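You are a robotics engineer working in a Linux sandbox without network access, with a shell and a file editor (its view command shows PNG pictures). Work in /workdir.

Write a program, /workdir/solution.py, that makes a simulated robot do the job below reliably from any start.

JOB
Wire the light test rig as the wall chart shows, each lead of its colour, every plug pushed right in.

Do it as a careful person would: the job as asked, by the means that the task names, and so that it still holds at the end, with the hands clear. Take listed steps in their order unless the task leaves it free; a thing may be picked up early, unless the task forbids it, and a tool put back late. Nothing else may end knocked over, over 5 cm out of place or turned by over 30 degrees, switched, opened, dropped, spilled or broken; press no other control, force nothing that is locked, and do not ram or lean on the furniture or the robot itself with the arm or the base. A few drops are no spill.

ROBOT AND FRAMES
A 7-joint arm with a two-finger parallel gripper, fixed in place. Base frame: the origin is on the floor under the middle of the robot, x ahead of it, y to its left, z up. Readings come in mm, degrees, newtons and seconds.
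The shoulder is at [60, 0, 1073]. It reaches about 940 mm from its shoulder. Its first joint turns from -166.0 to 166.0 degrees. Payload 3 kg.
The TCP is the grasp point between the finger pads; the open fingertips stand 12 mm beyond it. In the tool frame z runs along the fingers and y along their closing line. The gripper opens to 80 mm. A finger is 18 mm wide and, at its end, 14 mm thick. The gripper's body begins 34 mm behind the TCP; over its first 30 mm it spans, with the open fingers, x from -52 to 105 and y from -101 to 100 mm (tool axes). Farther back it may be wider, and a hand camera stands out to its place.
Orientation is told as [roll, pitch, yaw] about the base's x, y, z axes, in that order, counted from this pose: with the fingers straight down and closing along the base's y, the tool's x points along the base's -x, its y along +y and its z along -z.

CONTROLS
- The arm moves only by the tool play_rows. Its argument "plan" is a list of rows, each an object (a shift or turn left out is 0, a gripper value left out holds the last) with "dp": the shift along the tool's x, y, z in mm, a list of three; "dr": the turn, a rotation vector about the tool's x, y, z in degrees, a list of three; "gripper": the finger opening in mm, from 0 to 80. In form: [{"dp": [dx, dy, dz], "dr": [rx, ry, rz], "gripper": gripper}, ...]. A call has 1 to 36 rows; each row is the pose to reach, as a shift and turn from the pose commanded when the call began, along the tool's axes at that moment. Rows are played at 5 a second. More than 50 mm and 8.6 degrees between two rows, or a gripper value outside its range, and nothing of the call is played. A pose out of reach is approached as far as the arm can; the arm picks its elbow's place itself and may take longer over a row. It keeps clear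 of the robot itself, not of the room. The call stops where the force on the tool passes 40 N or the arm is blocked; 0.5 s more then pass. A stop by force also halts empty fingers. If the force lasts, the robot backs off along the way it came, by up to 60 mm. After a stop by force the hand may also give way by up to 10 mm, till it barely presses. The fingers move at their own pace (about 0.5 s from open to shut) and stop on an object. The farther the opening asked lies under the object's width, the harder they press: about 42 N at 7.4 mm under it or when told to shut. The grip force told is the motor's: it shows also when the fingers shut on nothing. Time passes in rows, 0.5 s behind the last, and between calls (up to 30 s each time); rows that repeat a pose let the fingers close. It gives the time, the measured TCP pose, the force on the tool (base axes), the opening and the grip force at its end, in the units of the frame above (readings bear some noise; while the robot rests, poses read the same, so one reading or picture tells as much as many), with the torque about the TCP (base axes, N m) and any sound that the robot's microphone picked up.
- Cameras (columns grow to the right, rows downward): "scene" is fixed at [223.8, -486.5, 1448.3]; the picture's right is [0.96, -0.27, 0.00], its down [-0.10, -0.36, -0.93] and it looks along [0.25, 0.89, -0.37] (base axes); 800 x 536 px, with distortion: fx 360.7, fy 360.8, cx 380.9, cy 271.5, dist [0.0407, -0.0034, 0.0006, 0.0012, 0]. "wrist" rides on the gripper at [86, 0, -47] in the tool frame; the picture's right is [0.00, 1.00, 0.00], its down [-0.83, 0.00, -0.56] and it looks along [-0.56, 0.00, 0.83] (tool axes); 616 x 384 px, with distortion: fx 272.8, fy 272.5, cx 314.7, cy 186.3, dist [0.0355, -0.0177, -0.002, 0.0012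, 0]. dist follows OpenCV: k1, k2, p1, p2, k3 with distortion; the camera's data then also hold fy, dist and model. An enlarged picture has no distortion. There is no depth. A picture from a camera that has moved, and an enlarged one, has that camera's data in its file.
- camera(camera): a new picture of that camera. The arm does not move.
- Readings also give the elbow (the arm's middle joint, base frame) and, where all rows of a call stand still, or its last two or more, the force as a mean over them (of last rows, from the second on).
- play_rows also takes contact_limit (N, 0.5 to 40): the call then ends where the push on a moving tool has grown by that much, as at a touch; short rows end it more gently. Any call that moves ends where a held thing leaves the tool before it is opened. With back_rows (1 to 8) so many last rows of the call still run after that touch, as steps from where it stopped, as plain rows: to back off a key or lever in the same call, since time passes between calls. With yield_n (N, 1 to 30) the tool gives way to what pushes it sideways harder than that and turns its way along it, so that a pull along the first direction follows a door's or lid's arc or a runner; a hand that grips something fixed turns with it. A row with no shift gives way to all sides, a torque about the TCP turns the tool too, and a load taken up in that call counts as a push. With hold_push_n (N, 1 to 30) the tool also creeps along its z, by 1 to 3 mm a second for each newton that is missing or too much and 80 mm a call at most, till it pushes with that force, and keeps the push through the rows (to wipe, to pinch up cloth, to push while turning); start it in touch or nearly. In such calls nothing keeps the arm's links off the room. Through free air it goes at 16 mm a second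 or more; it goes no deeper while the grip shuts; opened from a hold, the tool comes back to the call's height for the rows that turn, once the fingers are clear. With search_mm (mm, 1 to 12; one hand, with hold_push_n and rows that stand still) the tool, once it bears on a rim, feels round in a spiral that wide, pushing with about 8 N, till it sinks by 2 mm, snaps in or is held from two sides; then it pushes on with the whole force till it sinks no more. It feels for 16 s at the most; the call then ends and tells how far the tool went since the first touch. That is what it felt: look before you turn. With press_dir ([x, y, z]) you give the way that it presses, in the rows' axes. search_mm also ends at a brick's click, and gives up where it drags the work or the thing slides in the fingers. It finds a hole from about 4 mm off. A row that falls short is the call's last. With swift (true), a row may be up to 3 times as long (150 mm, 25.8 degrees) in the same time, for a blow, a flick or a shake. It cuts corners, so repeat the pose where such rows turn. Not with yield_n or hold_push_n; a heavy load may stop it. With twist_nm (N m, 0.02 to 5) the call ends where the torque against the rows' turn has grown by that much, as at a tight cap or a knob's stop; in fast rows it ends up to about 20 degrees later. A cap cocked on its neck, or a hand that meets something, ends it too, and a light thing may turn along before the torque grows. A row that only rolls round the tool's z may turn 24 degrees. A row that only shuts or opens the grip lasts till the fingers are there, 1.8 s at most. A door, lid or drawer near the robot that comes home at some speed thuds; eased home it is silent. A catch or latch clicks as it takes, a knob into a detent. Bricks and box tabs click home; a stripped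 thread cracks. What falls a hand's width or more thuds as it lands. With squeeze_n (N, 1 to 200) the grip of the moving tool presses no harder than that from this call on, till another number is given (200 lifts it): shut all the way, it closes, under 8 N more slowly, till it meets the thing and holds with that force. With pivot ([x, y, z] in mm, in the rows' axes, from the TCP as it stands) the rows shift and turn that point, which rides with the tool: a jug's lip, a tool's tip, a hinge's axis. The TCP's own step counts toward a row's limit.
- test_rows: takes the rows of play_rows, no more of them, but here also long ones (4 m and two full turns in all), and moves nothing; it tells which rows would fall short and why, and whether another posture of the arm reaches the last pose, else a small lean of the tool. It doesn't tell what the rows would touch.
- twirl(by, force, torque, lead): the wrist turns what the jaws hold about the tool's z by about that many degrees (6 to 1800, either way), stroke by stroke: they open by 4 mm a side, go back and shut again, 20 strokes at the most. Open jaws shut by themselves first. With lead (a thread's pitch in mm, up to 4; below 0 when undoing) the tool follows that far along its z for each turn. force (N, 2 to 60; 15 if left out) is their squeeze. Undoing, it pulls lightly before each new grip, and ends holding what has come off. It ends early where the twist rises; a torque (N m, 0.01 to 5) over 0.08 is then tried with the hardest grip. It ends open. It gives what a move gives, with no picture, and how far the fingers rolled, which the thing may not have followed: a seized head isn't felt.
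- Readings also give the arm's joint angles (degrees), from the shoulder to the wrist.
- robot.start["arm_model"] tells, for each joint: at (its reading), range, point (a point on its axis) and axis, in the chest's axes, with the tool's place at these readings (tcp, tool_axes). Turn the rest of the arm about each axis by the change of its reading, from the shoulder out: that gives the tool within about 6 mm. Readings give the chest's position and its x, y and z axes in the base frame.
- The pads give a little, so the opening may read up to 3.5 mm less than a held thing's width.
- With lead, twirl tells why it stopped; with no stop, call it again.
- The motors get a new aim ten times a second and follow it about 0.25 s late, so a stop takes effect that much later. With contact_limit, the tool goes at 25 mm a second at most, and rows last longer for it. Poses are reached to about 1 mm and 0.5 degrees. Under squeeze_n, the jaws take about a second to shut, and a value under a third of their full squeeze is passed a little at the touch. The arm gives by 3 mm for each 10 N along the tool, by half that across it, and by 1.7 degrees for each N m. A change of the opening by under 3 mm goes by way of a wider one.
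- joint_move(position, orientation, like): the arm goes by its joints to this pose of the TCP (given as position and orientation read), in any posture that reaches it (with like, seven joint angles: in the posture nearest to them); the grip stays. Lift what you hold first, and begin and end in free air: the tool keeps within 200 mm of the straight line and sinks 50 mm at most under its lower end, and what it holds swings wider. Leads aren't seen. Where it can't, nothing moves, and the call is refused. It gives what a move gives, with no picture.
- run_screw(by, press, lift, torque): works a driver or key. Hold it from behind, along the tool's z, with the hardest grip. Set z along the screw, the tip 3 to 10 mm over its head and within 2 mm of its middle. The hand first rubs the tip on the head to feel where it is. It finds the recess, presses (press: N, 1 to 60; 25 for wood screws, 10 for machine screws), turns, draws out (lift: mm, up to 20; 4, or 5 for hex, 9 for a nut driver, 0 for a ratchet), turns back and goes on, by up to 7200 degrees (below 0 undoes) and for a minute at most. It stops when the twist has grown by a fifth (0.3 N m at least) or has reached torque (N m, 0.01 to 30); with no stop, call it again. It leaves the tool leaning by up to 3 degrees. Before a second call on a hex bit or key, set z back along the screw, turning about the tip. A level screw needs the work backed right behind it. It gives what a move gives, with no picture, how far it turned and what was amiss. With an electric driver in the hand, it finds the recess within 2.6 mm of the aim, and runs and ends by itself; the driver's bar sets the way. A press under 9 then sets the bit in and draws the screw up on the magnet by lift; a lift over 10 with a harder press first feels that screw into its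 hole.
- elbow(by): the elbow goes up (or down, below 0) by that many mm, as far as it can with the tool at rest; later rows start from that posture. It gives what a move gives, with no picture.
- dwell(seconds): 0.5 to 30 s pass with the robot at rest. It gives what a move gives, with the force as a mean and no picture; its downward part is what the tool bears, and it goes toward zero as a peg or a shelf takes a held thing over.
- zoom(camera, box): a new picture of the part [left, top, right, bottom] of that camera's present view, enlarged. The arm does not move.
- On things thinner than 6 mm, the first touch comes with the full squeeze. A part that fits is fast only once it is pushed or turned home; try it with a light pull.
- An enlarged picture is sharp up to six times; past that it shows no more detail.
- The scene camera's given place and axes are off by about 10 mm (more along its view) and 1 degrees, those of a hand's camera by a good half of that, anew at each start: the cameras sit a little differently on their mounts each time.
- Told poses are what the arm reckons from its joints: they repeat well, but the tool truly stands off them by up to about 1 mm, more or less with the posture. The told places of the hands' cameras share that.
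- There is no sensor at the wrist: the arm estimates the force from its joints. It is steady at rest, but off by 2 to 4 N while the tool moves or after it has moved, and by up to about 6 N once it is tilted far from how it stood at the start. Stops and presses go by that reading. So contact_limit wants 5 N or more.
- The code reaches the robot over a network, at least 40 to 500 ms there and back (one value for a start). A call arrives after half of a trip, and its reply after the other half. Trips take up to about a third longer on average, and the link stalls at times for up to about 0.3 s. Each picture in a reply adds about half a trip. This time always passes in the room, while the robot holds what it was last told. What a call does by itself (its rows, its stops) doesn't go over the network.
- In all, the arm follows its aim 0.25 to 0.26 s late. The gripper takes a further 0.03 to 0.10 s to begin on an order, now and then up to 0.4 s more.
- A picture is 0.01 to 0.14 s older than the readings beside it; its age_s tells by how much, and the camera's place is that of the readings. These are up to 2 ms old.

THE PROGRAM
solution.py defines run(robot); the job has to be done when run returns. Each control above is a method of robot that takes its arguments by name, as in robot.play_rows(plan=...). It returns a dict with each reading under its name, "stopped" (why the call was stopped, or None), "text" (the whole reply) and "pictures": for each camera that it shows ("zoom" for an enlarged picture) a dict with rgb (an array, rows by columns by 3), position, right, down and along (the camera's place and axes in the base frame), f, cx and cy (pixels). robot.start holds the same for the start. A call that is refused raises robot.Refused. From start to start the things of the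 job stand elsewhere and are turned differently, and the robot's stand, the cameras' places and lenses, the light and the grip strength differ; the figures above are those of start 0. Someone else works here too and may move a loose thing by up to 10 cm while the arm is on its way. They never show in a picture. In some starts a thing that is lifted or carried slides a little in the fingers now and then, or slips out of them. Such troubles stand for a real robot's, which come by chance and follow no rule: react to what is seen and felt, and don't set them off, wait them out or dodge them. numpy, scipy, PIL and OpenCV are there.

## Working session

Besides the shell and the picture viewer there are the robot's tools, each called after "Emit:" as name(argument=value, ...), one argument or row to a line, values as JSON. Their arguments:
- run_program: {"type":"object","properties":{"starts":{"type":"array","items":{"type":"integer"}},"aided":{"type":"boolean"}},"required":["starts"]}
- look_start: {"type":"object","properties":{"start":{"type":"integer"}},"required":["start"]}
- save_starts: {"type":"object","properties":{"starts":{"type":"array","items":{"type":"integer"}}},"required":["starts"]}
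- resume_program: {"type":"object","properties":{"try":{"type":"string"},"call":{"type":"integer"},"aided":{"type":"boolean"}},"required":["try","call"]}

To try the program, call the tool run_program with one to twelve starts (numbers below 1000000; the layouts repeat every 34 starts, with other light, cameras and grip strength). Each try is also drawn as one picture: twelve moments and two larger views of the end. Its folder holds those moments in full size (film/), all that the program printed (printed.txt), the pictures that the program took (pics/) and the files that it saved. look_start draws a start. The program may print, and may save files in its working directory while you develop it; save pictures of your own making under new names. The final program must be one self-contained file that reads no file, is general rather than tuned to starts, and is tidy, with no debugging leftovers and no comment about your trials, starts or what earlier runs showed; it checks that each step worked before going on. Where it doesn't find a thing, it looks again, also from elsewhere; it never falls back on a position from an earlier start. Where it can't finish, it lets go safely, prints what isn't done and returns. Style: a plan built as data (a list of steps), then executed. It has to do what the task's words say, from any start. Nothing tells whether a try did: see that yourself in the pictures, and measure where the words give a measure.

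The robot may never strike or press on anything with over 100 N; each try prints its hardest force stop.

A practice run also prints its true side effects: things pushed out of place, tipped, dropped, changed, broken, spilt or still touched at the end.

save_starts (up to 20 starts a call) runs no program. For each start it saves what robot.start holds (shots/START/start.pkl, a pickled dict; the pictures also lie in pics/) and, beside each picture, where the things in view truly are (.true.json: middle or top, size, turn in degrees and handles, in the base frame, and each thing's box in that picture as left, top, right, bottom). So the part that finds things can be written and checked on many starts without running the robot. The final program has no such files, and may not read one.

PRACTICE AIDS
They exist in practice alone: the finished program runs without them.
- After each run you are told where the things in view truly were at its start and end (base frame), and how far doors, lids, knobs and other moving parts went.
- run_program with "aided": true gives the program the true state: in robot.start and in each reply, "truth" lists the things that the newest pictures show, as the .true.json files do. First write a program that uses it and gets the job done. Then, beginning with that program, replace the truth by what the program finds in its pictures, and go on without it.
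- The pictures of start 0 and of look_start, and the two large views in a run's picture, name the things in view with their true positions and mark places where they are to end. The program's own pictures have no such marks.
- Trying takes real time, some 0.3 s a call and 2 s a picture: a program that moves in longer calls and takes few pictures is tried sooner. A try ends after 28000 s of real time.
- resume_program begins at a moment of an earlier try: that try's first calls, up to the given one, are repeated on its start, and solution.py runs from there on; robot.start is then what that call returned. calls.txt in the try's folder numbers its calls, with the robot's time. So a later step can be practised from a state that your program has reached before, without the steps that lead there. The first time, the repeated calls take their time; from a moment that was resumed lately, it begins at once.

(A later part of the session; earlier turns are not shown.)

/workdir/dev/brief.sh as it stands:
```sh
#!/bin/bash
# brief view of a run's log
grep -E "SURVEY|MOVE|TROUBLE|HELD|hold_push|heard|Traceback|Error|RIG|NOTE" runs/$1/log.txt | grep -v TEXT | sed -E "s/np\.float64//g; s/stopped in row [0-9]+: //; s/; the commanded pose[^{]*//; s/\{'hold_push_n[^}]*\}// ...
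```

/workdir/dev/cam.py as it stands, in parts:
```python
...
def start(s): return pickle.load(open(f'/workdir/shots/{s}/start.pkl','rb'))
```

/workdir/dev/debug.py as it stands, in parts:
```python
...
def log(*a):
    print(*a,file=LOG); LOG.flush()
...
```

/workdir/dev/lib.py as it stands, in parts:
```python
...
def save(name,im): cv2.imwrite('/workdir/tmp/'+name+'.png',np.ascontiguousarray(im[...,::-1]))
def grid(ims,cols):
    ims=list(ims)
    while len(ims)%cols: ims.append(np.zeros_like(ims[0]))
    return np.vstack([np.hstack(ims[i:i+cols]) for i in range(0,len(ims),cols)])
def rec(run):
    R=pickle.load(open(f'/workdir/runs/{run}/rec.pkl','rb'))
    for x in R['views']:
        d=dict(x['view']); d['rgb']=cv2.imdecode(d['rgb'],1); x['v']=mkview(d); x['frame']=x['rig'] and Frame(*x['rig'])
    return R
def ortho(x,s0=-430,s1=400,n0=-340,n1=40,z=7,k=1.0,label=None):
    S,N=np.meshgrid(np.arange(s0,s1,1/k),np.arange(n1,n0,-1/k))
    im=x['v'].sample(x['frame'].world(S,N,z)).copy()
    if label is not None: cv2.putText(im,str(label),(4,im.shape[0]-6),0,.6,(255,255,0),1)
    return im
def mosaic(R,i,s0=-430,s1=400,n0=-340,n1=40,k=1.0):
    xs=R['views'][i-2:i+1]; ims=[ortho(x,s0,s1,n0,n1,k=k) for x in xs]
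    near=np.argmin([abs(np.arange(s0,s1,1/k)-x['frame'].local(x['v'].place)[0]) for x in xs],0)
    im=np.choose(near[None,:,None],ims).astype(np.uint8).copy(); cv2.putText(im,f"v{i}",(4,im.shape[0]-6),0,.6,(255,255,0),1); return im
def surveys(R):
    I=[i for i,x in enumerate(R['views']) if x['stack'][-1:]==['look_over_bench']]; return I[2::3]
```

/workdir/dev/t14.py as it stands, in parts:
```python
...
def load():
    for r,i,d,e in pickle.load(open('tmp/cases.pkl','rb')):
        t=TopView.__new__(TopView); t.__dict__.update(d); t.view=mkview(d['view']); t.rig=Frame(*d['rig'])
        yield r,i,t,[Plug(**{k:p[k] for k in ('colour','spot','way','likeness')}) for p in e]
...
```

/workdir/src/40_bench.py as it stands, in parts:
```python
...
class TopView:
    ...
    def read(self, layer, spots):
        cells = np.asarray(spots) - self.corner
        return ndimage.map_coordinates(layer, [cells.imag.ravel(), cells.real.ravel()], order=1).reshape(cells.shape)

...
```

Emit:
run_program(
  starts=[0,1,2,6,7,12,14,15,26,33],
  aided=true,
)

```text
start 0: the program ran to its end; ended at 1078 s after 442 calls; force stops 0; side effects: none; picture: runs/010_start0/film.png
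truly, at the start (base frame, mm): black test lead middle [169.0, 650.0, 743.0]; black barrel plug middle [76.0, 613.0, 747.0], turned 127.0 degrees; black barrel plug middle [107.0, 572.0, 747.0], turned 127.0 degrees; black test lead middle [231.0, 480.0, 743.0]; black barrel plug middle [165.0, 406.0, 747.0], turned 154.0 degrees; black barrel plug middle [211.0, 383.0, 747.0], turned 154.0 degrees; green test lead middle [515.0, 388.0, 743.0]; green barrel plug middle [455.0, 318.0, 747.0], turned 147.0 degrees; green barrel plug middle [499.0, 290.0, 747.0], turned 147.0 degrees; blue test lead middle [621.0, 272.0, 743.0]; blue barrel plug middle [555.0, 258.0, 747.0], turned 112.0 degrees; blue barrel plug middle [575.0, 210.0, 747.0], turned 112.0 degrees; red test lead middle [360.0, 502.0, 743.0]; red barrel plug middle [259.0, 439.0, 747.0], turned 165.0 degrees; red barrel plug middle [309.0, 426.0, 747.0], turned 165.0 degrees
truly, at the end (base frame, mm): black test lead middle [175.0, 636.0, 763.0]; black barrel plug middle [269.0, 673.0, 782.0], turned -45.0 degrees; black barrel plug middle [209.0, 732.0, 782.0], turned -45.0 degrees; black test lead middle [298.0, 534.0, 771.0]; black barrel plug middle [357.0, 585.0, 782.0], turned -45.0 degrees; black barrel plug middle [306.0, 635.0, 782.0], turned 137.0 degrees; green test lead middle [443.0, 417.0, 757.0]; green barrel plug middle [582.0, 359.0, 782.0], turned -45.0 degrees; green barrel plug middle [388.0, 554.0, 782.0], turned -45.0 degrees; blue test lead middle [495.0, 368.0, 770.0]; blue barrel plug middle [419.0, 523.0, 782.0], turned -45.0 degrees; blue barrel plug middle [649.0, 292.0, 782.0], turned -45.0 degrees; red test lead middle [420.0, 450.0, 756.0]; red barrel plug middle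 [450.0, 491.0, 782.0], turned -45.0 degrees; red barrel plug middle [515.0, 426.0, 782.0], turned 135.0 degrees; blue t-shirt middle [685.0, 25.0, 788.0], its own corners (two of the hem, then the upper outer ends) [[613.0, 86.0, 748.0], [706.0, 31.0, 746.0], [537.0, -10.0, 756.0], [679.0, 116.0, 745.0]], the middle of its top edge [741.0, -76.0, 748.0], 12% lying open
truly, parts that move: door lever turns from 0 (shut) to 40 (open) degrees: -0 at the start, -0 to -0 on the way, -0 at the end
red lead from splitter C to red IN: the plug did not snap in; looking again
blue lead from splitter B to blue IN: the fingers closed on something else; looking again
blue lead from splitter B to blue IN: the plug no longer lies where it was seen; looking again
not done: []

start 1: the program ran to its end; ended at 540 s after 252 calls; force stops 0; side effects: none; picture: runs/010_start1/film.png
truly, at the start (base frame, mm): black test lead middle [633.0, 404.0, 743.0]; black barrel plug middle [536.0, 426.0, 747.0], turned 92.0 degrees; black barrel plug middle [538.0, 375.0, 747.0], turned 92.0 degrees; black test lead middle [719.0, 250.0, 743.0]; black barrel plug middle [648.0, 320.0, 747.0], turned 62.0 degrees; black barrel plug middle [624.0, 274.0, 747.0], turned 60.0 degrees; green test lead middle [721.0, -43.0, 743.0]; green barrel plug middle [620.0, -35.0, 747.0], turned 85.0 degrees; green barrel plug middle [616.0, -87.0, 747.0], turned 85.0 degrees; blue test lead middle [689.0, -205.0, 743.0]; blue barrel plug middle [584.0, -144.0, 747.0], turned 72.0 degrees; blue barrel plug middle [569.0, -194.0, 747.0], turned 72.0 degrees; red test lead middle [724.0, 117.0, 743.0]; red barrel plug middle [618.0, 134.0, 747.0], turned 121.0 degrees;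 red barrel plug middle [645.0, 90.0, 747.0], turned 121.0 degrees
truly, at the end (base frame, mm): black test lead middle [673.0, 376.0, 762.0]; black barrel plug middle [765.0, 336.0, 781.0], turned -90.0 degrees; black barrel plug middle [765.0, 420.0, 782.0], turned -90.0 degrees; black test lead middle [672.0, 246.0, 761.0]; black barrel plug middle [765.0, 212.0, 781.0], turned -90.0 degrees; black barrel plug middle [766.0, 284.0, 782.0], turned -90.0 degrees; green test lead middle [716.0, 26.0, 757.0]; green barrel plug middle [765.0, -107.0, 783.0], turned -91.0 degrees; green barrel plug middle [766.0, 168.0, 782.0], turned -90.0 degrees; blue test lead middle [684.0, -39.0, 757.0]; blue barrel plug middle [766.0, -202.0, 782.0], turned -90.0 degrees; blue barrel plug middle [766.0, 124.0, 782.0], turned -90.0 degrees; red test lead middle [727.0, 77.0, 757.0]; red barrel plug middle [766.0, 80.0, 782.0], turned -90.0 degrees; red barrel plug middle [766.0, -12.0, 782.0], turned -90.0 degrees; blue t-shirt middle [603.0, -417.0, 788.0], its own corners (two of the hem, then the upper outer ends) [[595.0, -322.0, 748.0], [622.0, -427.0, 746.0], [473.0, -336.0, 756.0], [662.0, -347.0, 745.0]], the middle of its top edge [570.0, -527.0, 748.0], 12% lying open
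truly, parts that move: door lever turns from 0 (shut) to 40 (open) degrees: -0 at the start, -0 to -0 on the way, -0 at the end
not done: []

start 2: the program ran to its end; ended at 1007 s after 491 calls; force stops 0; side effects: none; picture: runs/010_start2/film.png
truly, at the start (base frame, mm): black test lead middle [190.0, 591.0, 743.0]; black barrel plug middle [90.0, 589.0, 747.0], turned 106.0 degrees; black barrel plug middle [105.0, 539.0, 747.0], turned 106.0 degrees; black test lead middle [299.0, 453.0, 743.0]; black barrel plug middle [200.0, 447.0, 747.0], turned 108.0 degrees; black barrel plug middle [216.0, 398.0, 747.0], turned 108.0 degrees; green test lead middle [512.0, 390.0, 743.0]; green barrel plug middle [438.0, 352.0, 747.0], turned 125.0 degrees; green barrel plug middle [468.0, 309.0, 747.0], turned 125.0 degrees; blue test lead middle [536.0, 228.0, 743.0]; blue barrel plug middle [485.0, 119.0, 747.0], turned 168.0 degrees; blue barrel plug middle [536.0, 108.0, 747.0], turned 168.0 degrees; red test lead middle [373.0, 489.0, 743.0]; red barrel plug middle [306.0, 391.0, 747.0], turned 159.0 degrees; red barrel plug middle [354.0, 372.0, 747.0], turned 159.0 degrees; blue t-shirt middle [685.0, 25.0, 788.0], its own corners (two of the hem, then the upper outer ends) [[613.0, 86.0, 748.0], [706.0, 31.0, 746.0], [537.0, -10.0, 756.0], [679.0, 116.0, 745.0]], the middle of its top edge [741.0, -76.0, 748.0], 12% lying open
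truly, at the end (base frame, mm): black test lead middle [175.0, 635.0, 762.0]; black barrel plug middle [269.0, 672.0, 783.0], turned -45.0 degrees; black barrel plug middle [209.0, 732.0, 782.0], turned -45.0 degrees; black test lead middle [272.0, 540.0, 761.0]; black barrel plug middle [356.0, 585.0, 782.0], turned -45.0 degrees; black barrel plug middle [306.0, 636.0, 782.0], turned -45.0 degrees; green test lead middle [446.0, 429.0, 777.0]; green barrel plug middle [388.0, 554.0, 781.0], turned -51.0 degrees; green barrel plug middle [582.0, 359.0, 782.0], turned -45.0 degrees; blue test lead middle [503.0, 369.0, 776.0]; blue barrel plug middle [419.0, 523.0, 782.0], turned -45.0 degrees; blue barrel plug middle [650.0, 292.0, 782.0], turned -43.0 degrees; red test lead middle [426.0, 376.0, 774.0]; red barrel plug middle [450.0, 491.0, 782.0], turned -45.0 degrees; red barrel plug middle [515.0, 426.0, 782.0], turned 134.0 degrees; blue t-shirt middle [685.0, 25.0, 788.0], its own corners (two of the hem, then the upper outer ends) [[613.0, 86.0, 748.0], [706.0, 31.0, 746.0], [537.0, -10.0, 756.0], [679.0, 116.0, 745.0]], the middle of its top edge [741.0, -76.0, 748.0], 12% lying open
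red lead from splitter C to red IN: the plug did not snap in; looking again
green lead from splitter A to green IN: the plug no longer lies where it was seen; looking again
green lead from splitter A to green IN: the plug no longer lies where it was seen; looking again
green lead from splitter A to green IN: the plug no longer lies where it was seen; looking again
green lead from splitter A to green IN: the plug no longer lies where it was seen; looking again
green lead from splitter A to green IN: the plug no longer lies where it was seen; looking again
green lead from splitter A to green IN: the plug no longer lies where it was seen; looking again
green lead from splitter A to green IN: the plug no longer lies where it was seen; looking again
green lead from splitter A to green IN: the plug no longer lies where it was seen; looking again
green lead from splitter A to green IN: the plug no longer lies where it was seen; looking again
green lead from splitter A to green IN: the plug no longer lies where it was seen; looking again
green lead from splitter A to green IN: the plug no longer lies where it was seen; looking again
green lead from splitter A to green IN: the plug no longer lies where it was seen; looking again
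green lead from splitter A to green IN: the plug no longer lies where it was seen; looking again
green lead from splitter A to green IN: the plug no longer lies where it was seen; looking again
green lead from splitter A to green IN: the plug no longer lies where it was seen; looking again
green lead from splitter A to green IN: the plug no longer lies where it was seen; looking again
green lead from splitter A to green IN: the plug no longer lies where it was seen; looking again
green lead from splitter A to green IN: the plug no longer lies where it was seen; looking again
green lead from splitter A to green IN: the plug no longer lies where it was seen; looking again
not done: []

start 6: the program ran to its end; ended at 541 s after 253 calls; force stops 0; side effects: none; picture: runs/010_start6/film.png
truly, at the start (base frame, mm): black test lead middle [705.0, 401.0, 743.0]; black barrel plug middle [610.0, 371.0, 747.0], turned 123.0 degrees; black barrel plug middle [638.0, 327.0, 747.0], turned 123.0 degrees; black test lead middle [721.0, 245.0, 743.0]; black barrel plug middle [629.0, 274.0, 747.0], turned 87.0 degrees; black barrel plug middle [626.0, 223.0, 747.0], turned 87.0 degrees; green test lead middle [705.0, -50.0, 743.0]; green barrel plug middle [595.0, -44.0, 747.0], turned 84.0 degrees; green barrel plug middle [590.0, -95.0, 747.0], turned 84.0 degrees; blue test lead middle [739.0, -176.0, 743.0]; blue barrel plug middle [670.0, -140.0, 747.0], turned 65.0 degrees; blue barrel plug middle [648.0, -187.0, 747.0], turned 65.0 degrees; red test lead middle [641.0, 69.0, 743.0]; red barrel plug middle [552.0, 151.0, 747.0], turned 59.0 degrees; red barrel plug middle [526.0, 106.0, 747.0], turned 59.0 degrees
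truly, at the end (base frame, mm): black test lead middle [674.0, 368.0, 763.0]; black barrel plug middle [766.0, 336.0, 782.0], turned -90.0 degrees; black barrel plug middle [765.0, 419.0, 783.0], turned -88.0 degrees; black test lead middle [675.0, 243.0, 762.0]; black barrel plug middle [766.0, 212.0, 782.0], turned -90.0 degrees; black barrel plug middle [766.0, 283.0, 783.0], turned -89.0 degrees; green test lead middle [676.0, 12.0, 761.0]; green barrel plug middle [765.0, -107.0, 783.0], turned -91.0 degrees; green barrel plug middle [765.0, 168.0, 782.0], turned 89.0 degrees; blue test lead middle [684.0, -39.0, 774.0]; blue barrel plug middle [766.0, -203.0, 782.0], turned -89.0 degrees; blue barrel plug middle [766.0, 123.0, 782.0], turned -89.0 degrees; red test lead middle [690.0, 40.0, 771.0]; red barrel plug middle [766.0, -13.0, 782.0], turned -90.0 degrees; red barrel plug middle [766.0, 80.0, 782.0], turned -90.0 degrees
truly, parts that move: door lever turns from 0 (shut) to 40 (open) degrees: -0 at the start, -0 to -0 on the way, -0 at the end
not done: []

start 7: the program ran to its end; ended at 582 s after 285 calls; force stops 0; side effects: none; picture: runs/010_start7/film.png
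truly, at the start (base frame, mm): black test lead middle [223.0, 745.0, 744.0]; black barrel plug middle [137.0, 696.0, 747.0], turned 135.0 degrees; black barrel plug middle [173.0, 659.0, 747.0], turned 135.0 degrees; black test lead middle [188.0, 673.0, 743.0]; black barrel plug middle [147.0, 582.0, 747.0], turned 171.0 degrees; black barrel plug middle [199.0, 574.0, 747.0], turned 171.0 degrees; green test lead middle [548.0, 345.0, 743.0]; green barrel plug middle [427.0, 350.0, 747.0], turned 100.0 degrees; green barrel plug middle [436.0, 299.0, 747.0], turned 100.0 degrees; blue test lead middle [682.0, 340.0, 744.0]; blue barrel plug middle [619.0, 252.0, 747.0], turned 169.0 degrees; blue barrel plug middle [669.0, 242.0, 747.0], turned 169.0 degrees; red test lead middle [327.0, 552.0, 743.0]; red barrel plug middle [240.0, 468.0, 747.0], turned 146.0 degrees; red barrel plug middle [283.0, 439.0, 747.0], turned 146.0 degrees
truly, at the end (base frame, mm): black test lead middle [246.0, 705.0, 763.0]; black barrel plug middle [340.0, 743.0, 782.0], turned -45.0 degrees; black barrel plug middle [280.0, 802.0, 783.0], turned -44.0 degrees; black test lead middle [340.0, 627.0, 771.0]; black barrel plug middle [376.0, 706.0, 783.0], turned -45.0 degrees; black barrel plug middle [427.0, 655.0, 783.0], turned 134.0 degrees; green test lead middle [528.0, 476.0, 758.0]; green barrel plug middle [652.0, 430.0, 783.0], turned -46.0 degrees; green barrel plug middle [458.0, 624.0, 782.0], turned -45.0 degrees; blue test lead middle [567.0, 435.0, 759.0]; blue barrel plug middle [489.0, 593.0, 782.0], turned -45.0 degrees; blue barrel plug middle [720.0, 363.0, 782.0], turned -45.0 degrees; red test lead middle [522.0, 527.0, 763.0]; red barrel plug middle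 [585.0, 497.0, 783.0], turned -45.0 degrees; red barrel plug middle [520.0, 560.0, 784.0], turned 139.0 degrees
truly, parts that move: door lever turns from 0 (shut) to 40 (open) degrees: -0 at the start, -0 to -0 on the way, -0 at the end
not done: []

start 12: the program ran to its end; ended at 552 s after 238 calls; force stops 0; side effects: none; picture: runs/010_start12/film.png
truly, at the start (base frame, mm): black test lead middle [237.0, 633.0, 743.0]; black barrel plug middle [143.0, 598.0, 747.0], turned 125.0 degrees; black barrel plug middle [173.0, 556.0, 747.0], turned 125.0 degrees; black test lead middle [311.0, 592.0, 744.0]; black barrel plug middle [237.0, 540.0, 747.0], turned 146.0 degrees; black barrel plug middle [280.0, 511.0, 747.0], turned 146.0 degrees; green test lead middle [502.0, 381.0, 743.0]; green barrel plug middle [428.0, 304.0, 747.0], turned 159.0 degrees; green barrel plug middle [476.0, 285.0, 747.0], turned 159.0 degrees; blue test lead middle [598.0, 269.0, 743.0]; blue barrel plug middle [519.0, 197.0, 747.0], turned 135.0 degrees; blue barrel plug middle [556.0, 161.0, 747.0], turned 135.0 degrees; red test lead middle [406.0, 486.0, 743.0]; red barrel plug middle [333.0, 443.0, 747.0], turned 120.0 degrees; red barrel plug middle [359.0, 398.0, 747.0], turned 120.0 degrees
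truly, at the end (base frame, mm): black test lead middle [182.0, 631.0, 762.0]; black barrel plug middle [269.0, 673.0, 782.0], turned -45.0 degrees; black barrel plug middle [209.0, 732.0, 783.0], turned -44.0 degrees; black test lead middle [289.0, 544.0, 771.0]; black barrel plug middle [356.0, 585.0, 783.0], turned -45.0 degrees; black barrel plug middle [306.0, 636.0, 782.0], turned 135.0 degrees; green test lead middle [441.0, 411.0, 756.0]; green barrel plug middle [582.0, 359.0, 782.0], turned -45.0 degrees; green barrel plug middle [388.0, 554.0, 782.0], turned -45.0 degrees; blue test lead middle [491.0, 353.0, 761.0]; blue barrel plug middle [418.0, 523.0, 782.0], turned -47.0 degrees; blue barrel plug middle [649.0, 292.0, 782.0], turned -45.0 degrees; red test lead middle [460.0, 388.0, 755.0]; red barrel plug middle [514.0, 426.0, 782.0], turned -46.0 degrees; red barrel plug middle [449.0, 492.0, 782.0], turned -46.0 degrees
not done: []

start 14: the program ran to its end; ended at 572 s after 252 calls; force stops 0; side effects: none; picture: runs/010_start14/film.png
truly, at the start (base frame, mm): black test lead middle [299.0, 589.0, 743.0]; black barrel plug middle [201.0, 572.0, 747.0], turned 115.0 degrees; black barrel plug middle [223.0, 525.0, 747.0], turned 115.0 degrees; black test lead middle [349.0, 505.0, 743.0]; black barrel plug middle [261.0, 460.0, 747.0], turned 133.0 degrees; black barrel plug middle [296.0, 421.0, 747.0], turned 133.0 degrees; green test lead middle [555.0, 341.0, 743.0]; green barrel plug middle [458.0, 270.0, 747.0], turned 138.0 degrees; green barrel plug middle [496.0, 236.0, 747.0], turned 138.0 degrees; blue test lead middle [674.0, 175.0, 743.0]; blue barrel plug middle [561.0, 133.0, 747.0], turned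 123.0 degrees; blue barrel plug middle [589.0, 90.0, 747.0], turned 123.0 degrees; red test lead middle [467.0, 500.0, 743.0]; red barrel plug middle [363.0, 492.0, 747.0], turned 117.0 degrees; red barrel plug middle [386.0, 446.0, 747.0], turned 117.0 degrees; blue t-shirt middle [756.0, 25.0, 788.0], its own corners (two of the hem, then the upper outer ends) [[684.0, 86.0, 748.0], [777.0, 31.0, 746.0], [608.0, -10.0, 756.0], [749.0, 116.0, 745.0]], the middle of its top edge [812.0, -76.0, 748.0], 12% lying open
truly, at the end (base frame, mm): black test lead middle [248.0, 634.0, 762.0]; black barrel plug middle [340.0, 672.0, 782.0], turned -45.0 degrees; black barrel plug middle [280.0, 732.0, 782.0], turned -44.0 degrees; black test lead middle [339.0, 541.0, 763.0]; black barrel plug middle [427.0, 584.0, 783.0], turned -43.0 degrees; black barrel plug middle [376.0, 636.0, 782.0], turned -45.0 degrees; green test lead middle [485.0, 389.0, 756.0]; green barrel plug middle [653.0, 359.0, 782.0], turned -45.0 degrees; green barrel plug middle [458.0, 554.0, 782.0], turned -45.0 degrees; blue test lead middle [547.0, 348.0, 765.0]; blue barrel plug middle [489.0, 523.0, 782.0], turned -45.0 degrees; blue barrel plug middle [720.0, 292.0, 782.0], turned -45.0 degrees; red test lead middle [514.0, 398.0, 768.0]; red barrel plug middle [521.0, 491.0, 782.0], turned -44.0 degrees; red barrel plug middle [586.0, 427.0, 782.0], turned -45.0 degrees
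truly, parts that move: door lever turns from 0 (shut) to 40 (open) degrees: -0 at the start, -0 to -0 on the way, -0 at the end
not done: []

start 15: the program ran to its end; ended at 1062 s after 607 calls; force stops 0; side effects: none; picture: runs/010_start15/film.png
truly, at the start (base frame, mm): black test lead middle [77.0, 709.0, 743.0]; black barrel plug middle [13.0, 633.0, 747.0], turned 155.0 degrees; black barrel plug middle [60.0, 611.0, 747.0], turned 155.0 degrees; black test lead middle [231.0, 582.0, 743.0]; black barrel plug middle [132.0, 568.0, 747.0], turned 113.0 degrees; black barrel plug middle [153.0, 521.0, 747.0], turned 113.0 degrees; green test lead middle [356.0, 456.0, 743.0]; green barrel plug middle [297.0, 351.0, 747.0], turned 163.0 degrees; green barrel plug middle [346.0, 336.0, 747.0], turned 163.0 degrees; blue test lead middle [505.0, 230.0, 743.0]; blue barrel plug middle [386.0, 228.0, 747.0], turned 100.0 degrees; blue barrel plug middle [395.0, 177.0, 747.0], turned 100.0 degrees; red test lead middle [279.0, 626.0, 774.0]; red barrel plug middle [236.0, 527.0, 747.0], turned 160.0 degrees; red barrel plug middle [284.0, 509.0, 747.0], turned 160.0 degrees
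truly, at the end (base frame, mm): black test lead middle [107.0, 704.0, 761.0]; black barrel plug middle [198.0, 743.0, 782.0], turned -45.0 degrees; black barrel plug middle [139.0, 803.0, 782.0], turned -45.0 degrees; black test lead middle [197.0, 612.0, 761.0]; black barrel plug middle [286.0, 655.0, 782.0], turned -44.0 degrees; black barrel plug middle [235.0, 706.0, 781.0], turned -45.0 degrees; green test lead middle [507.0, 335.0, 750.0]; green barrel plug middle [511.0, 430.0, 782.0], turned -45.0 degrees; green barrel plug middle [349.0, 330.0, 747.0], turned 90.0 degrees; blue test lead middle [505.0, 230.0, 743.0]; blue barrel plug middle [386.0, 228.0, 747.0], turned 100.0 degrees; blue barrel plug middle [395.0, 177.0, 747.0], turned 100.0 degrees; red test lead middle [336.0, 458.0, 763.0]; red barrel plug middle [379.0, 562.0, 783.0], turned -42.0 degrees; red barrel plug middle [444.0, 497.0, 782.0], turned -45.0 degrees
truly, parts that move: door lever turns from 0 (shut) to 40 (open) degrees: -0 at the start, -0 to -0 on the way, -0 at the end
the hand did not get where it was sent; looking again
black lead from dimmer OUT to splitter IN: the hand did not get where it was sent; looking again
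black lead from dimmer OUT to splitter IN: the hand did not get where it was sent; looking again
black lead from dimmer OUT to splitter IN: the hand did not get where it was sent; looking again
black lead from dimmer OUT to splitter IN: the hand did not get where it was sent; looking again
black lead from dimmer OUT to splitter IN: the hand did not get where it was sent; looking again
black lead from dimmer OUT to splitter IN: the hand did not get where it was sent; looking again
black lead from dimmer OUT to splitter IN: the hand did not get where it was sent; looking again
green lead from splitter A to green IN: the hand did not get where it was sent; looking again
green lead from splitter A to green IN: the hand did not get where it was sent; looking again
green lead from splitter A to green IN: the hand did not get where it was sent; looking again
green lead from splitter A to green IN: the hand did not get where it was sent; looking again
green lead from splitter A to green IN: the hand did not get where it was sent; looking again
green lead from splitter A to green IN: the hand did not get where it was sent; looking again
green lead from splitter A to green IN: the hand did not get where it was sent; looking again
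green lead from splitter A to green IN: the hand did not get where it was sent; looking again
green lead from splitter A to green IN: the hand did not get where it was sent; looking again
blue lead from splitter B to blue IN: the hand did not get where it was sent; looking again
blue lead from splitter B to blue IN: the hand did not get where it was sent; looking again
blue lead from splitter B to blue IN: the hand did not get where it was sent; looking again
blue lead from splitter B to blue IN: the hand did not get where it was sent; looking again
blue lead from splitter B to blue IN: the hand did not get where it was sent; looking again
blue lead from splitter B to blue IN: the hand did not get where it was sent; looking again
blue lead from splitter B to blue IN: the hand did not get where it was sent; looking again
blue lead from splitter B to blue IN: the hand did not get where it was sent; looking again
blue lead from splitter B to blue IN: the hand did not get where it was sent; looking again
not done: ['green lead from splitter A to green IN', 'blue lead from splitter B to blue IN']

start 26: the program ran to its end; ended at 615 s after 278 calls; force stops 0; side effects: none; picture: runs/010_start26/film.png
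truly, at the start (base frame, mm): black test lead middle [188.0, 641.0, 743.0]; black barrel plug middle [102.0, 590.0, 747.0], turned 136.0 degrees; black barrel plug middle [139.0, 554.0, 747.0], turned 136.0 degrees; black test lead middle [415.0, 608.0, 743.0]; black barrel plug middle [315.0, 619.0, 747.0], turned 99.0 degrees; black barrel plug middle [325.0, 568.0, 747.0], turned 99.0 degrees; green test lead middle [613.0, 429.0, 743.0]; green barrel plug middle [550.0, 365.0, 747.0], turned 171.0 degrees; green barrel plug middle [601.0, 357.0, 747.0], turned 171.0 degrees; blue test lead middle [656.0, 243.0, 743.0]; blue barrel plug middle [588.0, 143.0, 747.0], turned 158.0 degrees; blue barrel plug middle [636.0, 124.0, 747.0], turned 158.0 degrees; red test lead middle [476.0, 537.0, 743.0]; red barrel plug middle [373.0, 485.0, 747.0], turned 169.0 degrees; red barrel plug middle [424.0, 475.0, 747.0], turned 169.0 degrees
truly, at the end (base frame, mm): black test lead middle [282.0, 670.0, 763.0]; black barrel plug middle [375.0, 707.0, 782.0], turned -43.0 degrees; black barrel plug middle [315.0, 767.0, 782.0], turned -45.0 degrees; black test lead middle [376.0, 576.0, 762.0]; black barrel plug middle [463.0, 620.0, 782.0], turned -45.0 degrees; black barrel plug middle [412.0, 671.0, 782.0], turned -45.0 degrees; green test lead middle [539.0, 459.0, 762.0]; green barrel plug middle [688.0, 395.0, 782.0], turned -46.0 degrees; green barrel plug middle [494.0, 589.0, 782.0], turned -44.0 degrees; blue test lead middle [590.0, 385.0, 760.0]; blue barrel plug middle [525.0, 558.0, 782.0], turned -45.0 degrees; blue barrel plug middle [755.0, 328.0, 782.0], turned -45.0 degrees; red test lead middle [528.0, 516.0, 773.0]; red barrel plug middle [555.0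, 526.0, 781.0], turned -45.0 degrees; red barrel plug middle [621.0, 462.0, 783.0], turned -45.0 degrees
not done: []

start 33: the program ran to its end; ended at 619 s after 284 calls; force stops 0; side effects: none; picture: runs/010_start33/film.png
truly, at the start (base frame, mm): black test lead middle [731.0, 369.0, 743.0]; black barrel plug middle [648.0, 379.0, 747.0], turned 85.0 degrees; black barrel plug middle [643.0, 328.0, 747.0], turned 85.0 degrees; black test lead middle [666.0, 301.0, 743.0]; black barrel plug middle [563.0, 311.0, 747.0], turned 125.0 degrees; black barrel plug middle [592.0, 269.0, 747.0], turned 125.0 degrees; green test lead middle [719.0, -42.0, 743.0]; green barrel plug middle [619.0, -27.0, 747.0], turned 80.0 degrees; green barrel plug middle [610.0, -78.0, 747.0], turned 80.0 degrees; blue test lead middle [704.0, -165.0, 743.0]; blue barrel plug middle [586.0, -126.0, 747.0], turned 98.0 degrees; blue barrel plug middle [594.0, -177.0, 747.0], turned 98.0 degrees; red test lead middle [731.0, 113.0, 743.0]; red barrel plug middle [641.0, 152.0, 747.0], turned 86.0 degrees; red barrel plug middle [638.0, 100.0, 747.0], turned 86.0 degrees
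truly, at the end (base frame, mm): black test lead middle [681.0, 356.0, 764.0]; black barrel plug middle [766.0, 336.0, 782.0], turned -90.0 degrees; black barrel plug middle [765.0, 420.0, 782.0], turned -90.0 degrees; black test lead middle [684.0, 248.0, 763.0]; black barrel plug middle [766.0, 284.0, 782.0], turned -90.0 degrees; black barrel plug middle [766.0, 212.0, 783.0], turned -90.0 degrees; green test lead middle [706.0, 31.0, 755.0]; green barrel plug middle [766.0, -107.0, 782.0], turned -90.0 degrees; green barrel plug middle [766.0, 168.0, 782.0], turned -90.0 degrees; blue test lead middle [684.0, -37.0, 758.0]; blue barrel plug middle [766.0, -202.0, 782.0], turned -90.0 degrees; blue barrel plug middle [766.0, 124.0, 782.0], turned -91.0 degrees; red test lead middle [713.0, 71.0, 762.0]; red barrel plug middle [766.0, -12.0, 782.0], turned -90.0 degrees; red barrel plug middle [766.0, 80.0, 782.0], turned -90.0 degrees; blue t-shirt middle [603.0, -417.0, 788.0], its own corners (two of the hem, then the upper outer ends) [[595.0, -322.0, 748.0], [622.0, -427.0, 746.0], [473.0, -336.0, 756.0], [662.0, -347.0, 745.0]], the middle of its top edge [570.0, -527.0, 748.0], 12% lying open
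truly, parts that move: door lever turns from 0 (shut) to 40 (open) degrees: -0 at the start, -0 to -0 on the way, -0 at the end
not done: []
```

```bash
cd /workdir; ls runs/010_start15 runs/010_start15/film | head -40; grep -n -m1 TROUBLE runs/010_start15/log.txt; n=$(grep -n -m1 TROUBLE runs/010_start15/log.txt | cut -d: -f1); sed -n "$((n-8)),$((n+12))p" runs/010_start15/log.txt | cut -c1-250; grep -c TROUBLE runs/010_start15/log.txt
```

```text
runs/010_start15:
calls.txt
film
film.png
log.txt
pics
printed.txt
rec.pkl
solution.py

runs/010_start15/film:
00_0s.png
01_41s.png
02_81s.png
03_128s.png
04_182s.png
05_258s.png
06_361s.png
07_506s.png
08_694s.png
09_812s.png
10_950s.png
11_1062s.png
174:TROUBLE in look_over_bench the hand did not get where it was sent
   #176 t420 insert play13 {'contact_limit': 6} at 187.1,-25.7,49.8 w12.8 f[-2.  3. -0.] q[ 161  -66 -117  115  -91   46   50] stopped in row 8: the force on the tool changed by as much as was asked; the commanded pose now lies on the row's line, as 
   #177 t432 insert play10 {'hold_push_n': 20, 'search_mm': 5} at 187.2,-18.7,49.2 w12.9 f[-1. -9. -0.] q[ 162  -67 -116  113  -89   48   48] stopped in row 10: it sank and bears again, or is held from two sides; the commanded pose is now the measure
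      TEXT clock: 431.6 | position: [508.6, 426.9, 789.8] | orientation: [-0.5, -14.0, 44.9] | ft_force: [-2.3, -1.0, 0.3] | mean force: [-6.75, -5.61, -0.16] | wrist_torque: [-0.25, -0.36, -0.03] | gripper_width: 12.9 | grip_force: 26.9 | joint angl
   #178 t433 insert/let_go play4  at 187.2,-18.7,49.2 w23.9 f[-1. -2.  1.] q[ 162  -67 -116  113  -89   48   48]  
   #179 t436 insert/let_go/rise play6  at 186.6,-48.9,164.7 w23.9 f[-2. -2. -0.] q[ 150  -57 -102  123  -77   53   45]  
   #180 t438 look_over_bench play8  at 220.9,-115.3,290.3 w79.9 f[-2. -2. -1.] q[153 -50 -93 104 -42 100  27]  
   #181 t440 look_over_bench elbo0 {'by': 200} at 220.4,-116.1,289.9 w79.9 f[-4. -1.  1.] q[ 163  -24 -116  106  -19   87   10]  
   #183 t442 look_over_bench play9  at 107.9,-115.0,290.4 w79.9 f[-3. -1. -0.] q[164 -55 -90 104 -42  99  40]  
TROUBLE in look_over_bench the hand did not get where it was sent
   #184 t444 look_over_bench play4  at 185.3,-116.4,290.0 w79.9 f[-2. -2. -1.] q[156 -55 -90 104 -44 101  33]  
   #185 t445 look_over_bench elbo0 {'by': 200} at 184.7,-116.3,289.6 w79.9 f[-3. -1.  1.] q[ 162  -29 -108  106  -23   88   17]  
   #187 t448 look_over_bench play8  at 107.1,-115.9,290.3 w79.9 f[-2. -0.  0.] q[163 -50 -93 104 -38  96  38]  
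TROUBLE in look_over_bench the hand did not get where it was sent
   #188 t450 look_over_bench play6  at 255.4,-115.6,289.5 w79.9 f[-2. -1. -1.] q[151 -50 -93 103 -43 100  23]  
   #189 t451 look_over_bench elbo0 {'by': 200} at 254.5,-116.1,289.5 w79.9 f[-1. -1. -0.] q[ 162  -24 -118  105  -20   88    6]  
   #191 t454 look_over_bench play8  at 107.9,-114.6,290.7 w79.9 f[-1. -2. -0.] q[164 -54 -91 104 -41  98  40]  
TROUBLE in look_over_bench the hand did not get where it was sent
   #192 t456 look_over_bench play5  at 220.1,-116.4,289.5 w79.9 f[-1. -1. -0.] q[153 -55 -90 104 -45 102  29]  
   #193 t457 look_over_bench elbo0 {'by': 200} at 219.0,-116.1,289.8 w79.9 f[-1. -0.  1.] q[ 162  -25 -113  106  -21   88   11]  
   #195 t459 look_over_bench play8  at 106.5,-115.8,290.3 w79.9 f[-1. -1.  0.] q[164 -52 -92 104 -40  98  38]  
TROUBLE in look_over_bench the hand did not get where it was sent
107
```

```bash
cd /workdir && for s in 15 0 12; do echo "== $s"; grep -E "#" runs/010_start$s/log.txt | grep -E "let_go play|elbo" | sed -E 's/ +#([0-9]+) t[0-9]+ [a-z_/]*(insert|lay_down|look_over_bench|find_sockets|recover)[a-z_/]* (play|elbo)[0-9]+ +(\{[^}]*\})? *at ([-0-9]+)[^ ]* .*(q\[[^]]*\]).*/\1 \3 s\5 \6/' | head -32 | paste - - ; done; python - <<'E'
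import pickle,numpy as np
m=pickle.load(open('shots/15/start.pkl','rb'))['arm_model']
for k,v in m.items(): print(k,np.round(v,2).tolist() if not isinstance(v,str) else v)
E
cat dev/kin.py
```

```text
== 15
45 play s-256 q[100  57 -24  82  16  36  31]	64 play s-339 q[105  70 -33  60  26  47  33]
81 play s-23 q[  79   30   -9  133   15   17 -124]	100 play s-0 q[ 71  38  -9 115   0  15  18]
119 play s92 q[ 58  36  -5 120   2  10   7]	138 play s-131 q[ 90  46 -19 103  15  21  18]
157 play s-203 q[104  54 -30  92  30  30  18]	178 play s187 q[ 162  -67 -116  113  -89   48   48]
181 elbo s220 q[ 163  -24 -116  106  -19   87   10]	185 elbo s184 q[ 162  -29 -108  106  -23   88   17]
189 elbo s254 q[ 162  -24 -118  105  -20   88    6]	193 elbo s219 q[ 162  -25 -113  106  -21   88   11]
197 elbo s185 q[ 163  -26 -111  107  -20   87   15]	201 elbo s255 q[ 163  -23 -119  105  -20   87    6]
205 elbo s219 q[ 163  -24 -115  106  -19   87   10]	209 elbo s184 q[ 164  -26 -112  106  -20   87   15]
213 elbo s220 q[ 162  -25 -113  106  -20   87   11]	217 elbo s220 q[ 162  -24 -114  106  -20   87   10]
221 elbo s185 q[ 163  -26 -111  107  -21   88   15]	225 elbo s254 q[ 162  -24 -118  105  -20   88    6]
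229 elbo s220 q[ 161  -26 -113  106  -21   88   11]	233 elbo s185 q[ 161  -28 -108  107  -22   88   16]
237 elbo s254 q[ 159  -26 -114  105  -22   88    8]	241 elbo s219 q[ 162  -25 -113  106  -20   87   11]
245 elbo s185 q[ 163  -26 -111  107  -20   87   15]	249 elbo s219 q[ 164  -23 -116  106  -19   87   10]
253 elbo s220 q[ 162  -25 -114  106  -20   87   11]	257 elbo s185 q[ 164  -25 -112  107  -20   87   14]
261 elbo s254 q[ 162  -23 -118  105  -20   87    7]	265 elbo s220 q[ 164  -23 -116  106  -19   87   10]
269 elbo s186 q[ 162  -29 -108  106  -23   89   17]	273 elbo s255 q[ 159  -26 -114  105  -22   88    8]
== 0
45 play s-256 q[ 80  45  -8 100  -8  23  37]	64 play s-340 q[ 97  54 -20  86  12  32  31]
85 play s-132 q[113  58 -51 107  69  35 -22]	88 elbo s-260 q[ 96  29 -28  85  22  90  19]
107 play s-203 q[110  54 -42 102  52  30  -7]	110 elbo s-260 q[81 27 -9 85 14 88 25]
129 play s-0 q[ 92  45 -37 115  60  22 -33]	132 elbo s219 q[ 66  17 -38 104   4  84 -20]
147 play s-12 q[  61   31   -5  132    8   17 -132]	170 play s48 q[ 38  30   8 143  -5  -8 -12]
191 play s91 q[ 58  36 -12 120  32  12 -26]	212 play s187 q[ 72  44 -36 113  66  26 -57]
215 elbo s219 q[ 59  16 -31 104   2  84 -18]	230 play s121 q[ 69  33 -24 134  40  20  71]
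249 play s-88 q[ 93  44 -31 113  45  20 -14]	256 elbo s218 q[ 53  15 -24 104   0  84 -16]
267 play s237 q[ 51  33 -21 132  34  20 -88]	284 play s187 q[  78   36  -39  136   57   26 -100]
287 elbo s219 q[ 46  14 -16 104  -2  83 -15]	303 play s160 q[ 46  26  -8 143  19  12  80]
324 play s282 q[ 56  45 -31 107  59  29 -60]	327 elbo s219 q[ 52  15 -23 104   0  84 -16]
342 play s130 q[ 60  31 -17 134  30  18  76]	360 play s81 q[ 58  33 -12 128  18  20 -59]
398 play s55 q[ 74  32 -22 134  35  19  81]	415 play s37 q[ 70  31 -16 133  28  18 -61]
434 play s-44 q[ 83  40 -24 116  42  16 -18]	441 elbo s219 q[ 71  18 -44 104   6  84 -21]
== 12
45 play s-256 q[ 83  45 -10 100  -2  23  33]	64 play s-340 q[103  56 -28  87  24  31  24]
71 elbo s219 q[ 64  17 -37 103   3  84 -19]	86 play s-132 q[ 97  45 -32 110  46  22 -11]
93 elbo s220 q[ 61  17 -33 103   2  84 -18]	106 play s-204 q[ 98  47 -28 105  35  22   4]
113 elbo s219 q[ 71  19 -44 103   6  84 -21]	126 play s90 q[ 81  43 -33 117  52  18 -35]
129 elbo s220 q[ 61  17 -33 103   3  84 -18]	146 play s-1 q[ 79  39 -24 117  41  17 -20]
149 elbo s219 q[ 71  19 -44 104   6  84 -21]	167 play s186 q[ 62  40 -24 115  53  20 -49]
170 elbo s221 q[ 69  18 -42 104   5  84 -21]	189 play s-88 q[ 90  43 -28 113  44  19 -15]
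196 elbo s220 q[ 42  14 -12 104  -3  84 -14]	211 play s-45 q[ 84  41 -25 115  39  17 -12]
218 elbo s219 q[ 70  19 -44 103   6  85 -21]	231 play s281 q[ 26  39   1 111  17  18 -34]
at [60.5, -2.52, 1.06, 130.07, 0.06, 52.45, 61.59]
range [[-164.0, 164.0], [-99.0, 99.0], [-164.0, 164.0], [6.0, 174.0], [-164.0, 164.0], [-33.0, 179.0], [-209.0, 119.0]]
point [[60.0, 0.0, 0.0], [60.0, 0.0, 0.0], [53.2, -12.1, 315.7], [92.4, 60.4, 319.3], [261.4, 372.2, 150.7], [261.4, 372.2, 150.7], [303.4, 449.6, 43.7]]
axis [[0.0, 0.0, 1.0], [-0.87, 0.49, 0.0], [-0.02, -0.04, 1.0], [-0.88, 0.48, -0.0], [0.38, 0.7, -0.61], [-0.88, 0.48, 0.0], [-0.0, 0.0, -1.0]]
import numpy as np
from scipy.spatial.transform import Rotation as Rot
from scipy.optimize import least_squares
class Kin:
    def __init__(s,st):
        m=st['arm_model']; s.q0=np.array(m['at']); s.rng=np.array(m['range']); s.pt=np.array(m['point'])+np.array(st['chest position']); s.ax=np.array(m['axis'])
        s.tcp=np.array(m['tcp'])+np.array(st['chest position']); s.R=np.array(m['tool_axes']).T
    def fk(s,q):
        R=np.eye(3); t=np.zeros(3); P=[]; A=[]
        Q=Rot.from_rotvec(s.ax*np.radians(q-s.q0)[:,None]).as_matrix()
        for i in range(7):
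            P.append(R@s.pt[i]+t); A.append(R@s.ax[i])
            t=t+R@(s.pt[i]-Q[i]@s.pt[i]); R=R@Q[i]
        return R@s.tcp+t,R@s.R,np.array(P),np.array(A)
    def ik(s,p,R,q,q3=0):
        def res(q):
            a,B,_,_=s.fk(q); return np.r_[a-p,Rot.from_matrix(B@R.T).as_rotvec()*300,(q[2]-q3)*.3]
        r=least_squares(res,q); return r.x,np.abs(r.fun).max()Traceback (most recent call last):
  File "<stdin>", line 3, in <module>
    return _wrapfunc(a, 'round', decimals=decimals, out=out)
    return _wrapit(obj, method, *args, **kwds)
    result = getattr(arr, method)(*args, **kwds)
numpy._core._exceptions._UFuncOutputCastingError: Cannot cast ufunc 'multiply' output from dtype('float64') to dtype('bool') with casting rule 'same_kind'
```

```bash
cd /workdir && grep -E "#(15[89]|16[0-9]|17[0-5]) |MOVE green" runs/010_start15/log.txt | cut -c1-150 | head -16; grep RIG runs/010_start15/log.txt; for s in 0 1 2 6 7 12 14 26 33; do python - <<E
import re,numpy as np
Q=np.array([[int(x) for x in m.split()] for m in re.findall(r'q\[([^\]]*)\]',open('runs/010_start$s/log.txt').read())])
print($s,Q.min(0),Q.max(0))
E
done
```

```text
   #158 t377 insert/let_go/rise play6  at -204.0,-49.3,164.6 w23.9 f[-1.  0.  0.] q[113  39 -38 102  24  36  20]  
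   #159 t380 look_over_bench play8  at -258.5,-116.8,290.3 w79.8 f[-3. -2.  1.] q[ 98  42 -29  65  29  97  26]  
   #161 t383 look_over_bench play8  at -20.1,-115.8,288.7 w79.8 f[-1. -1. -0.] q[ 98  21 -40 100  18  87   8]  
   #163 t386 look_over_bench play9  at 219.9,-116.7,290.5 w79.8 f[-2. -0.  0.] q[ 85  16 -49 107   9  84 -13]  
MOVE green IN PLUG cost 0.00 swing -207 g(91,-222)@-153 f1 (-6,0) a0 k0 g6
   #165 t393 look_closer play23  at 142.5,-238.7,195.9 w69.8 f[-2. -1.  0.] q[ 100  -24  -55  158  -47   33 -120]  
   #166 t396 look_closer play9  at 117.4,-275.7,167.6 w69.8 f[-2.  1.  0.] q[ 110  -31  -68  163  -51   32 -165]  
  v48 MOVE green IN PLUG cost 0.00 swing -206 g(92,-222)@-154 f1 (-6,0) a0 k0 g6
   #168 t399 pick play10  at 90.4,-217.3,38.6 w25.9 f[-2.  1. -1.] q[ 164  -60 -111  133  -69   68 -148]  
   #169 t402 pick play10 {'contact_limit': 7} at 89.4,-216.7,14.9 w25.9 f[-3. -0.  1.] q[ 164  -66 -112  132  -75   71 -146]  
   #170 t404 pick play4  at 89.4,-216.7,14.9 w12.8 f[-3. -0.  1.] q[ 164  -66 -112  132  -75   71 -146]  
   #171 t406 pick play7  at 88.9,-217.0,46.3 w12.8 f[-2. -1. -1.] q[ 161  -64 -108  133  -71   73 -147]  
   #172 t412 insert/carry play27  at 154.3,-140.5,115.9 w12.7 f[-2. -2. -1.] q[ 152  -35 -116  141  -57   21   -5]  
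   #173 t415 insert/carry play8  at 186.8,-84.5,113.8 w12.8 f[-2.  1. -1.] q[ 158  -41 -119  130  -74   31   48]  
   #174 t417 insert play8  at 187.0,-40.6,49.5 w12.8 f[-2. -1.  0.] q[ 159  -65 -117  118  -92   45   52]  
RIG Frame(origin=array([389.44670775, 572.42655985, 740.59108148]), heading=np.float64(45.02118801119039)) [ 5.12  2.22  4.89 -0.22 -0.33 -0.6 ]
0 [  13  -27  -77   79  -45   -9 -203] [130  58  50 167  73  99 101]
1 [ -16   -4  -48   50  -18   14 -204] [ 61  71  17 147  51 106 105]
2 [  -3  -12  -66   79  -41  -15 -202] [119  54  52 160  67  97 108]
6 [ -21   -4  -48   50  -26   11 -193] [ 59  71  33 153  55 106  82]
7 [  16   -8  -51   37  -48   18 -193] [105  71  49 159  57 112  89]
12 [  23   -9  -60   84  -35    8 -201] [114  56  46 154  62  94  86]
14 [   4   -6  -48   76  -42   10 -201] [100  56  56 157  50  96  82]
26 [  -4    6  -51   55  -40    6 -181] [100  65  57 139  46 103 113]
33 [  -7   -1  -51   50  -24   14 -196] [ 61  70  25 146  57 106  65]
```

```bash
cd /workdir && for s in 0 2; do n=$(grep -n -m1 "did not snap" runs/010_start$s/log.txt | cut -d: -f1); sed -n "$((n-14)),$((n+1))p" runs/010_start$s/log.txt | sed -E 's/q\[[^]]*\]//; s/; the commanded pose[^{]*//; s/np.float64//g' | grep -v TEXT| cut -c1-220; done; dev/brief.sh 010_start2 200 | grep -A8 -m1 "MOVE green" | sed -E 's/\| IN.*//'
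```

```text
MOVE red IN PLUG cost 0.00 swing 53 r(-10,-132)@-53 f1 (-6,0) a0 k0 g6
   #155 t376 look_closer play11  at 38.0,-94.5,167.1 w69.7 f[ 1. -0. -1.]   
  v43 MOVE red IN PLUG cost 0.00 swing 53 r(-10,-132)@-53 f1 (-6,0) a0 k0 g6
   #157 t379 pick play10  at -14.6,-135.4,37.9 w26.3 f[ 2.  1. -0.]   
   #158 t382 pick play10 {'contact_limit': 7} at -14.9,-135.7,15.0 w26.3 f[ 1.  1. -1.]   
   #159 t384 pick play4  at -14.8,-135.6,15.0 w12.6 f[ 1.  1. -0.]   
   #160 t386 pick play7  at -14.4,-135.9,46.7 w12.6 f[ 1.  0. -1.]   
   #161 t390 insert/carry play16  at 92.2,-82.9,115.0 w12.4 f[2. 0. 1.]   
   #162 t393 insert play8  at 91.5,-40.5,49.2 w12.4 f[ 1. -0. -0.]   
   HELD v44 [((10, 62), [-0.3, 13.7, -1.4])]
   #164 t395 insert play13 {'contact_limit': 6} at 91.8,-33.4,49.0 w12.4 f[ 3. -3.  1.]  stopped in row 5: the force on the tool changed by as much as was asked
   #165 t413 insert play10 {'hold_push_n': 20, 'search_mm': 5} at 94.8,-28.1,44.2 w12.8 f[ 1. -8.  0.]   {'the tool went since the first touch': [5.7, 1.8, -5.1]}
   #166 t415 insert play6  at 91.2,-61.6,49.8 w12.8 f[ 2. -0. -1.]   
TROUBLE in insert the plug did not snap in
   #167 t418 recover/lay_down/carry play12  at 48.7,-138.7,114.8 w12.8 f[1. 0. 0.]   
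MOVE red IN PLUG cost 0.00 swing 31 r(169,-200)@-31 f1 (-6,0) a0 k0 g6
   #167 t354 look_closer play14  at 200.4,-147.9,168.4 w69.9 f[-0.  1. -1.]   
  v47 MOVE red IN PLUG cost 0.00 swing 27 r(170,-198)@-27 f1 (-6,0) a0 k0 g6
   #169 t357 pick play10  at 167.4,-203.7,38.7 w25.9 f[-1.  0. -2.]   
   #170 t359 pick play10 {'contact_limit': 7} at 167.2,-203.2,14.6 w25.9 f[-0. -0. -3.]   
   #171 t361 pick play4  at 167.2,-203.2,14.7 w13.2 f[ 1. -1. -3.]   
   #172 t363 pick play7  at 167.4,-203.4,46.8 w13.2 f[-0. -1. -1.]   
   #173 t366 insert/carry play12  at 91.7,-83.5,114.5 w13.2 f[-0.  1. -1.]   
   #174 t369 insert play8  at 92.9,-40.5,49.8 w13.2 f[-1.  1. -1.]   
   HELD v48 [((163, 60), [-0.5, 1.8, -2.1])]
   #176 t372 insert play13 {'contact_limit': 6} at 92.1,-22.5,49.5 w13.2 f[ 0. -2. -4.]  stopped in row 10: the force on the tool changed by as much as was asked
   #177 t383 insert play10 {'hold_push_n': 20, 'search_mm': 5} at 91.9,-20.5,55.4 w13.2 f[-1. -9. -1.]  stopped in row 10: it sank and bears again, or is held from two sides{'the tool went since the first touch': [1.1, 1
   #178 t385 insert play7  at 92.1,-62.3,49.8 w13.2 f[-0.  0. -1.]   
TROUBLE in insert the plug did not snap in
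   #179 t388 recover/lay_down/carry play15  at 229.1,-124.7,113.7 w13.2 f[-1. -0. -1.]   
MOVE green IN SHIFT cost 4.28 swing -160 g(85,-168)@160 f-1 (-41,-54) a0 k25 g4.0
TROUBLE in look_closer the plug no longer lies where it was seen
SURVEY v60 g(85,-168)@162:1.02 g(141,-130)@171:1.47 b(289,-253)@-150:1.49 b(333,-225)@-146:1.47 
MOVE green IN SHIFT cost 3.92 swing 189 g(141,-130)@171 f-1 (-38,4) a0 k25 g4.0
TROUBLE in look_closer the plug no longer lies where it was seen
SURVEY v64 g(85,-168)@161:1.27 g(141,-130)@171:1.46 b(289,-253)@-150:1.47 b(333,-225)@-145:1.46 
MOVE green IN SHIFT cost 3.93 swing 189 g(141,-130)@171 f-1 (-38,4) a0 k25 g4.0
TROUBLE in look_closer the plug no longer lies where it was seen
SURVEY v68 g(86,-170)@162:0.83 g(141,-130)@171:1.46 b(290,-253)@-150:1.49 b(333,-225)@-146:1.47 
```

```bash
cd /workdir && python - <<'E'
exec(open('dev/lib.py').read())
R=rec('010_start2'); R0=rec('010_start0')
ims=[mosaic(R,60,-60,390,k=1)]+[ortho(R['views'][i],-60,390,label=i) for i in (57,61)]+[mosaic(R,surveys(R)[-1],-60,390)]
z=[cv2.resize(r['views'][i]['v'].rgb,(450,380)) for r,i in ((R,48),(R0,44),(R0,39))]+[ortho(R0['views'][43],-200,250,label='s0 43')]
save('a',grid(ims+z,4))
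E
```

```text
(no output)
```

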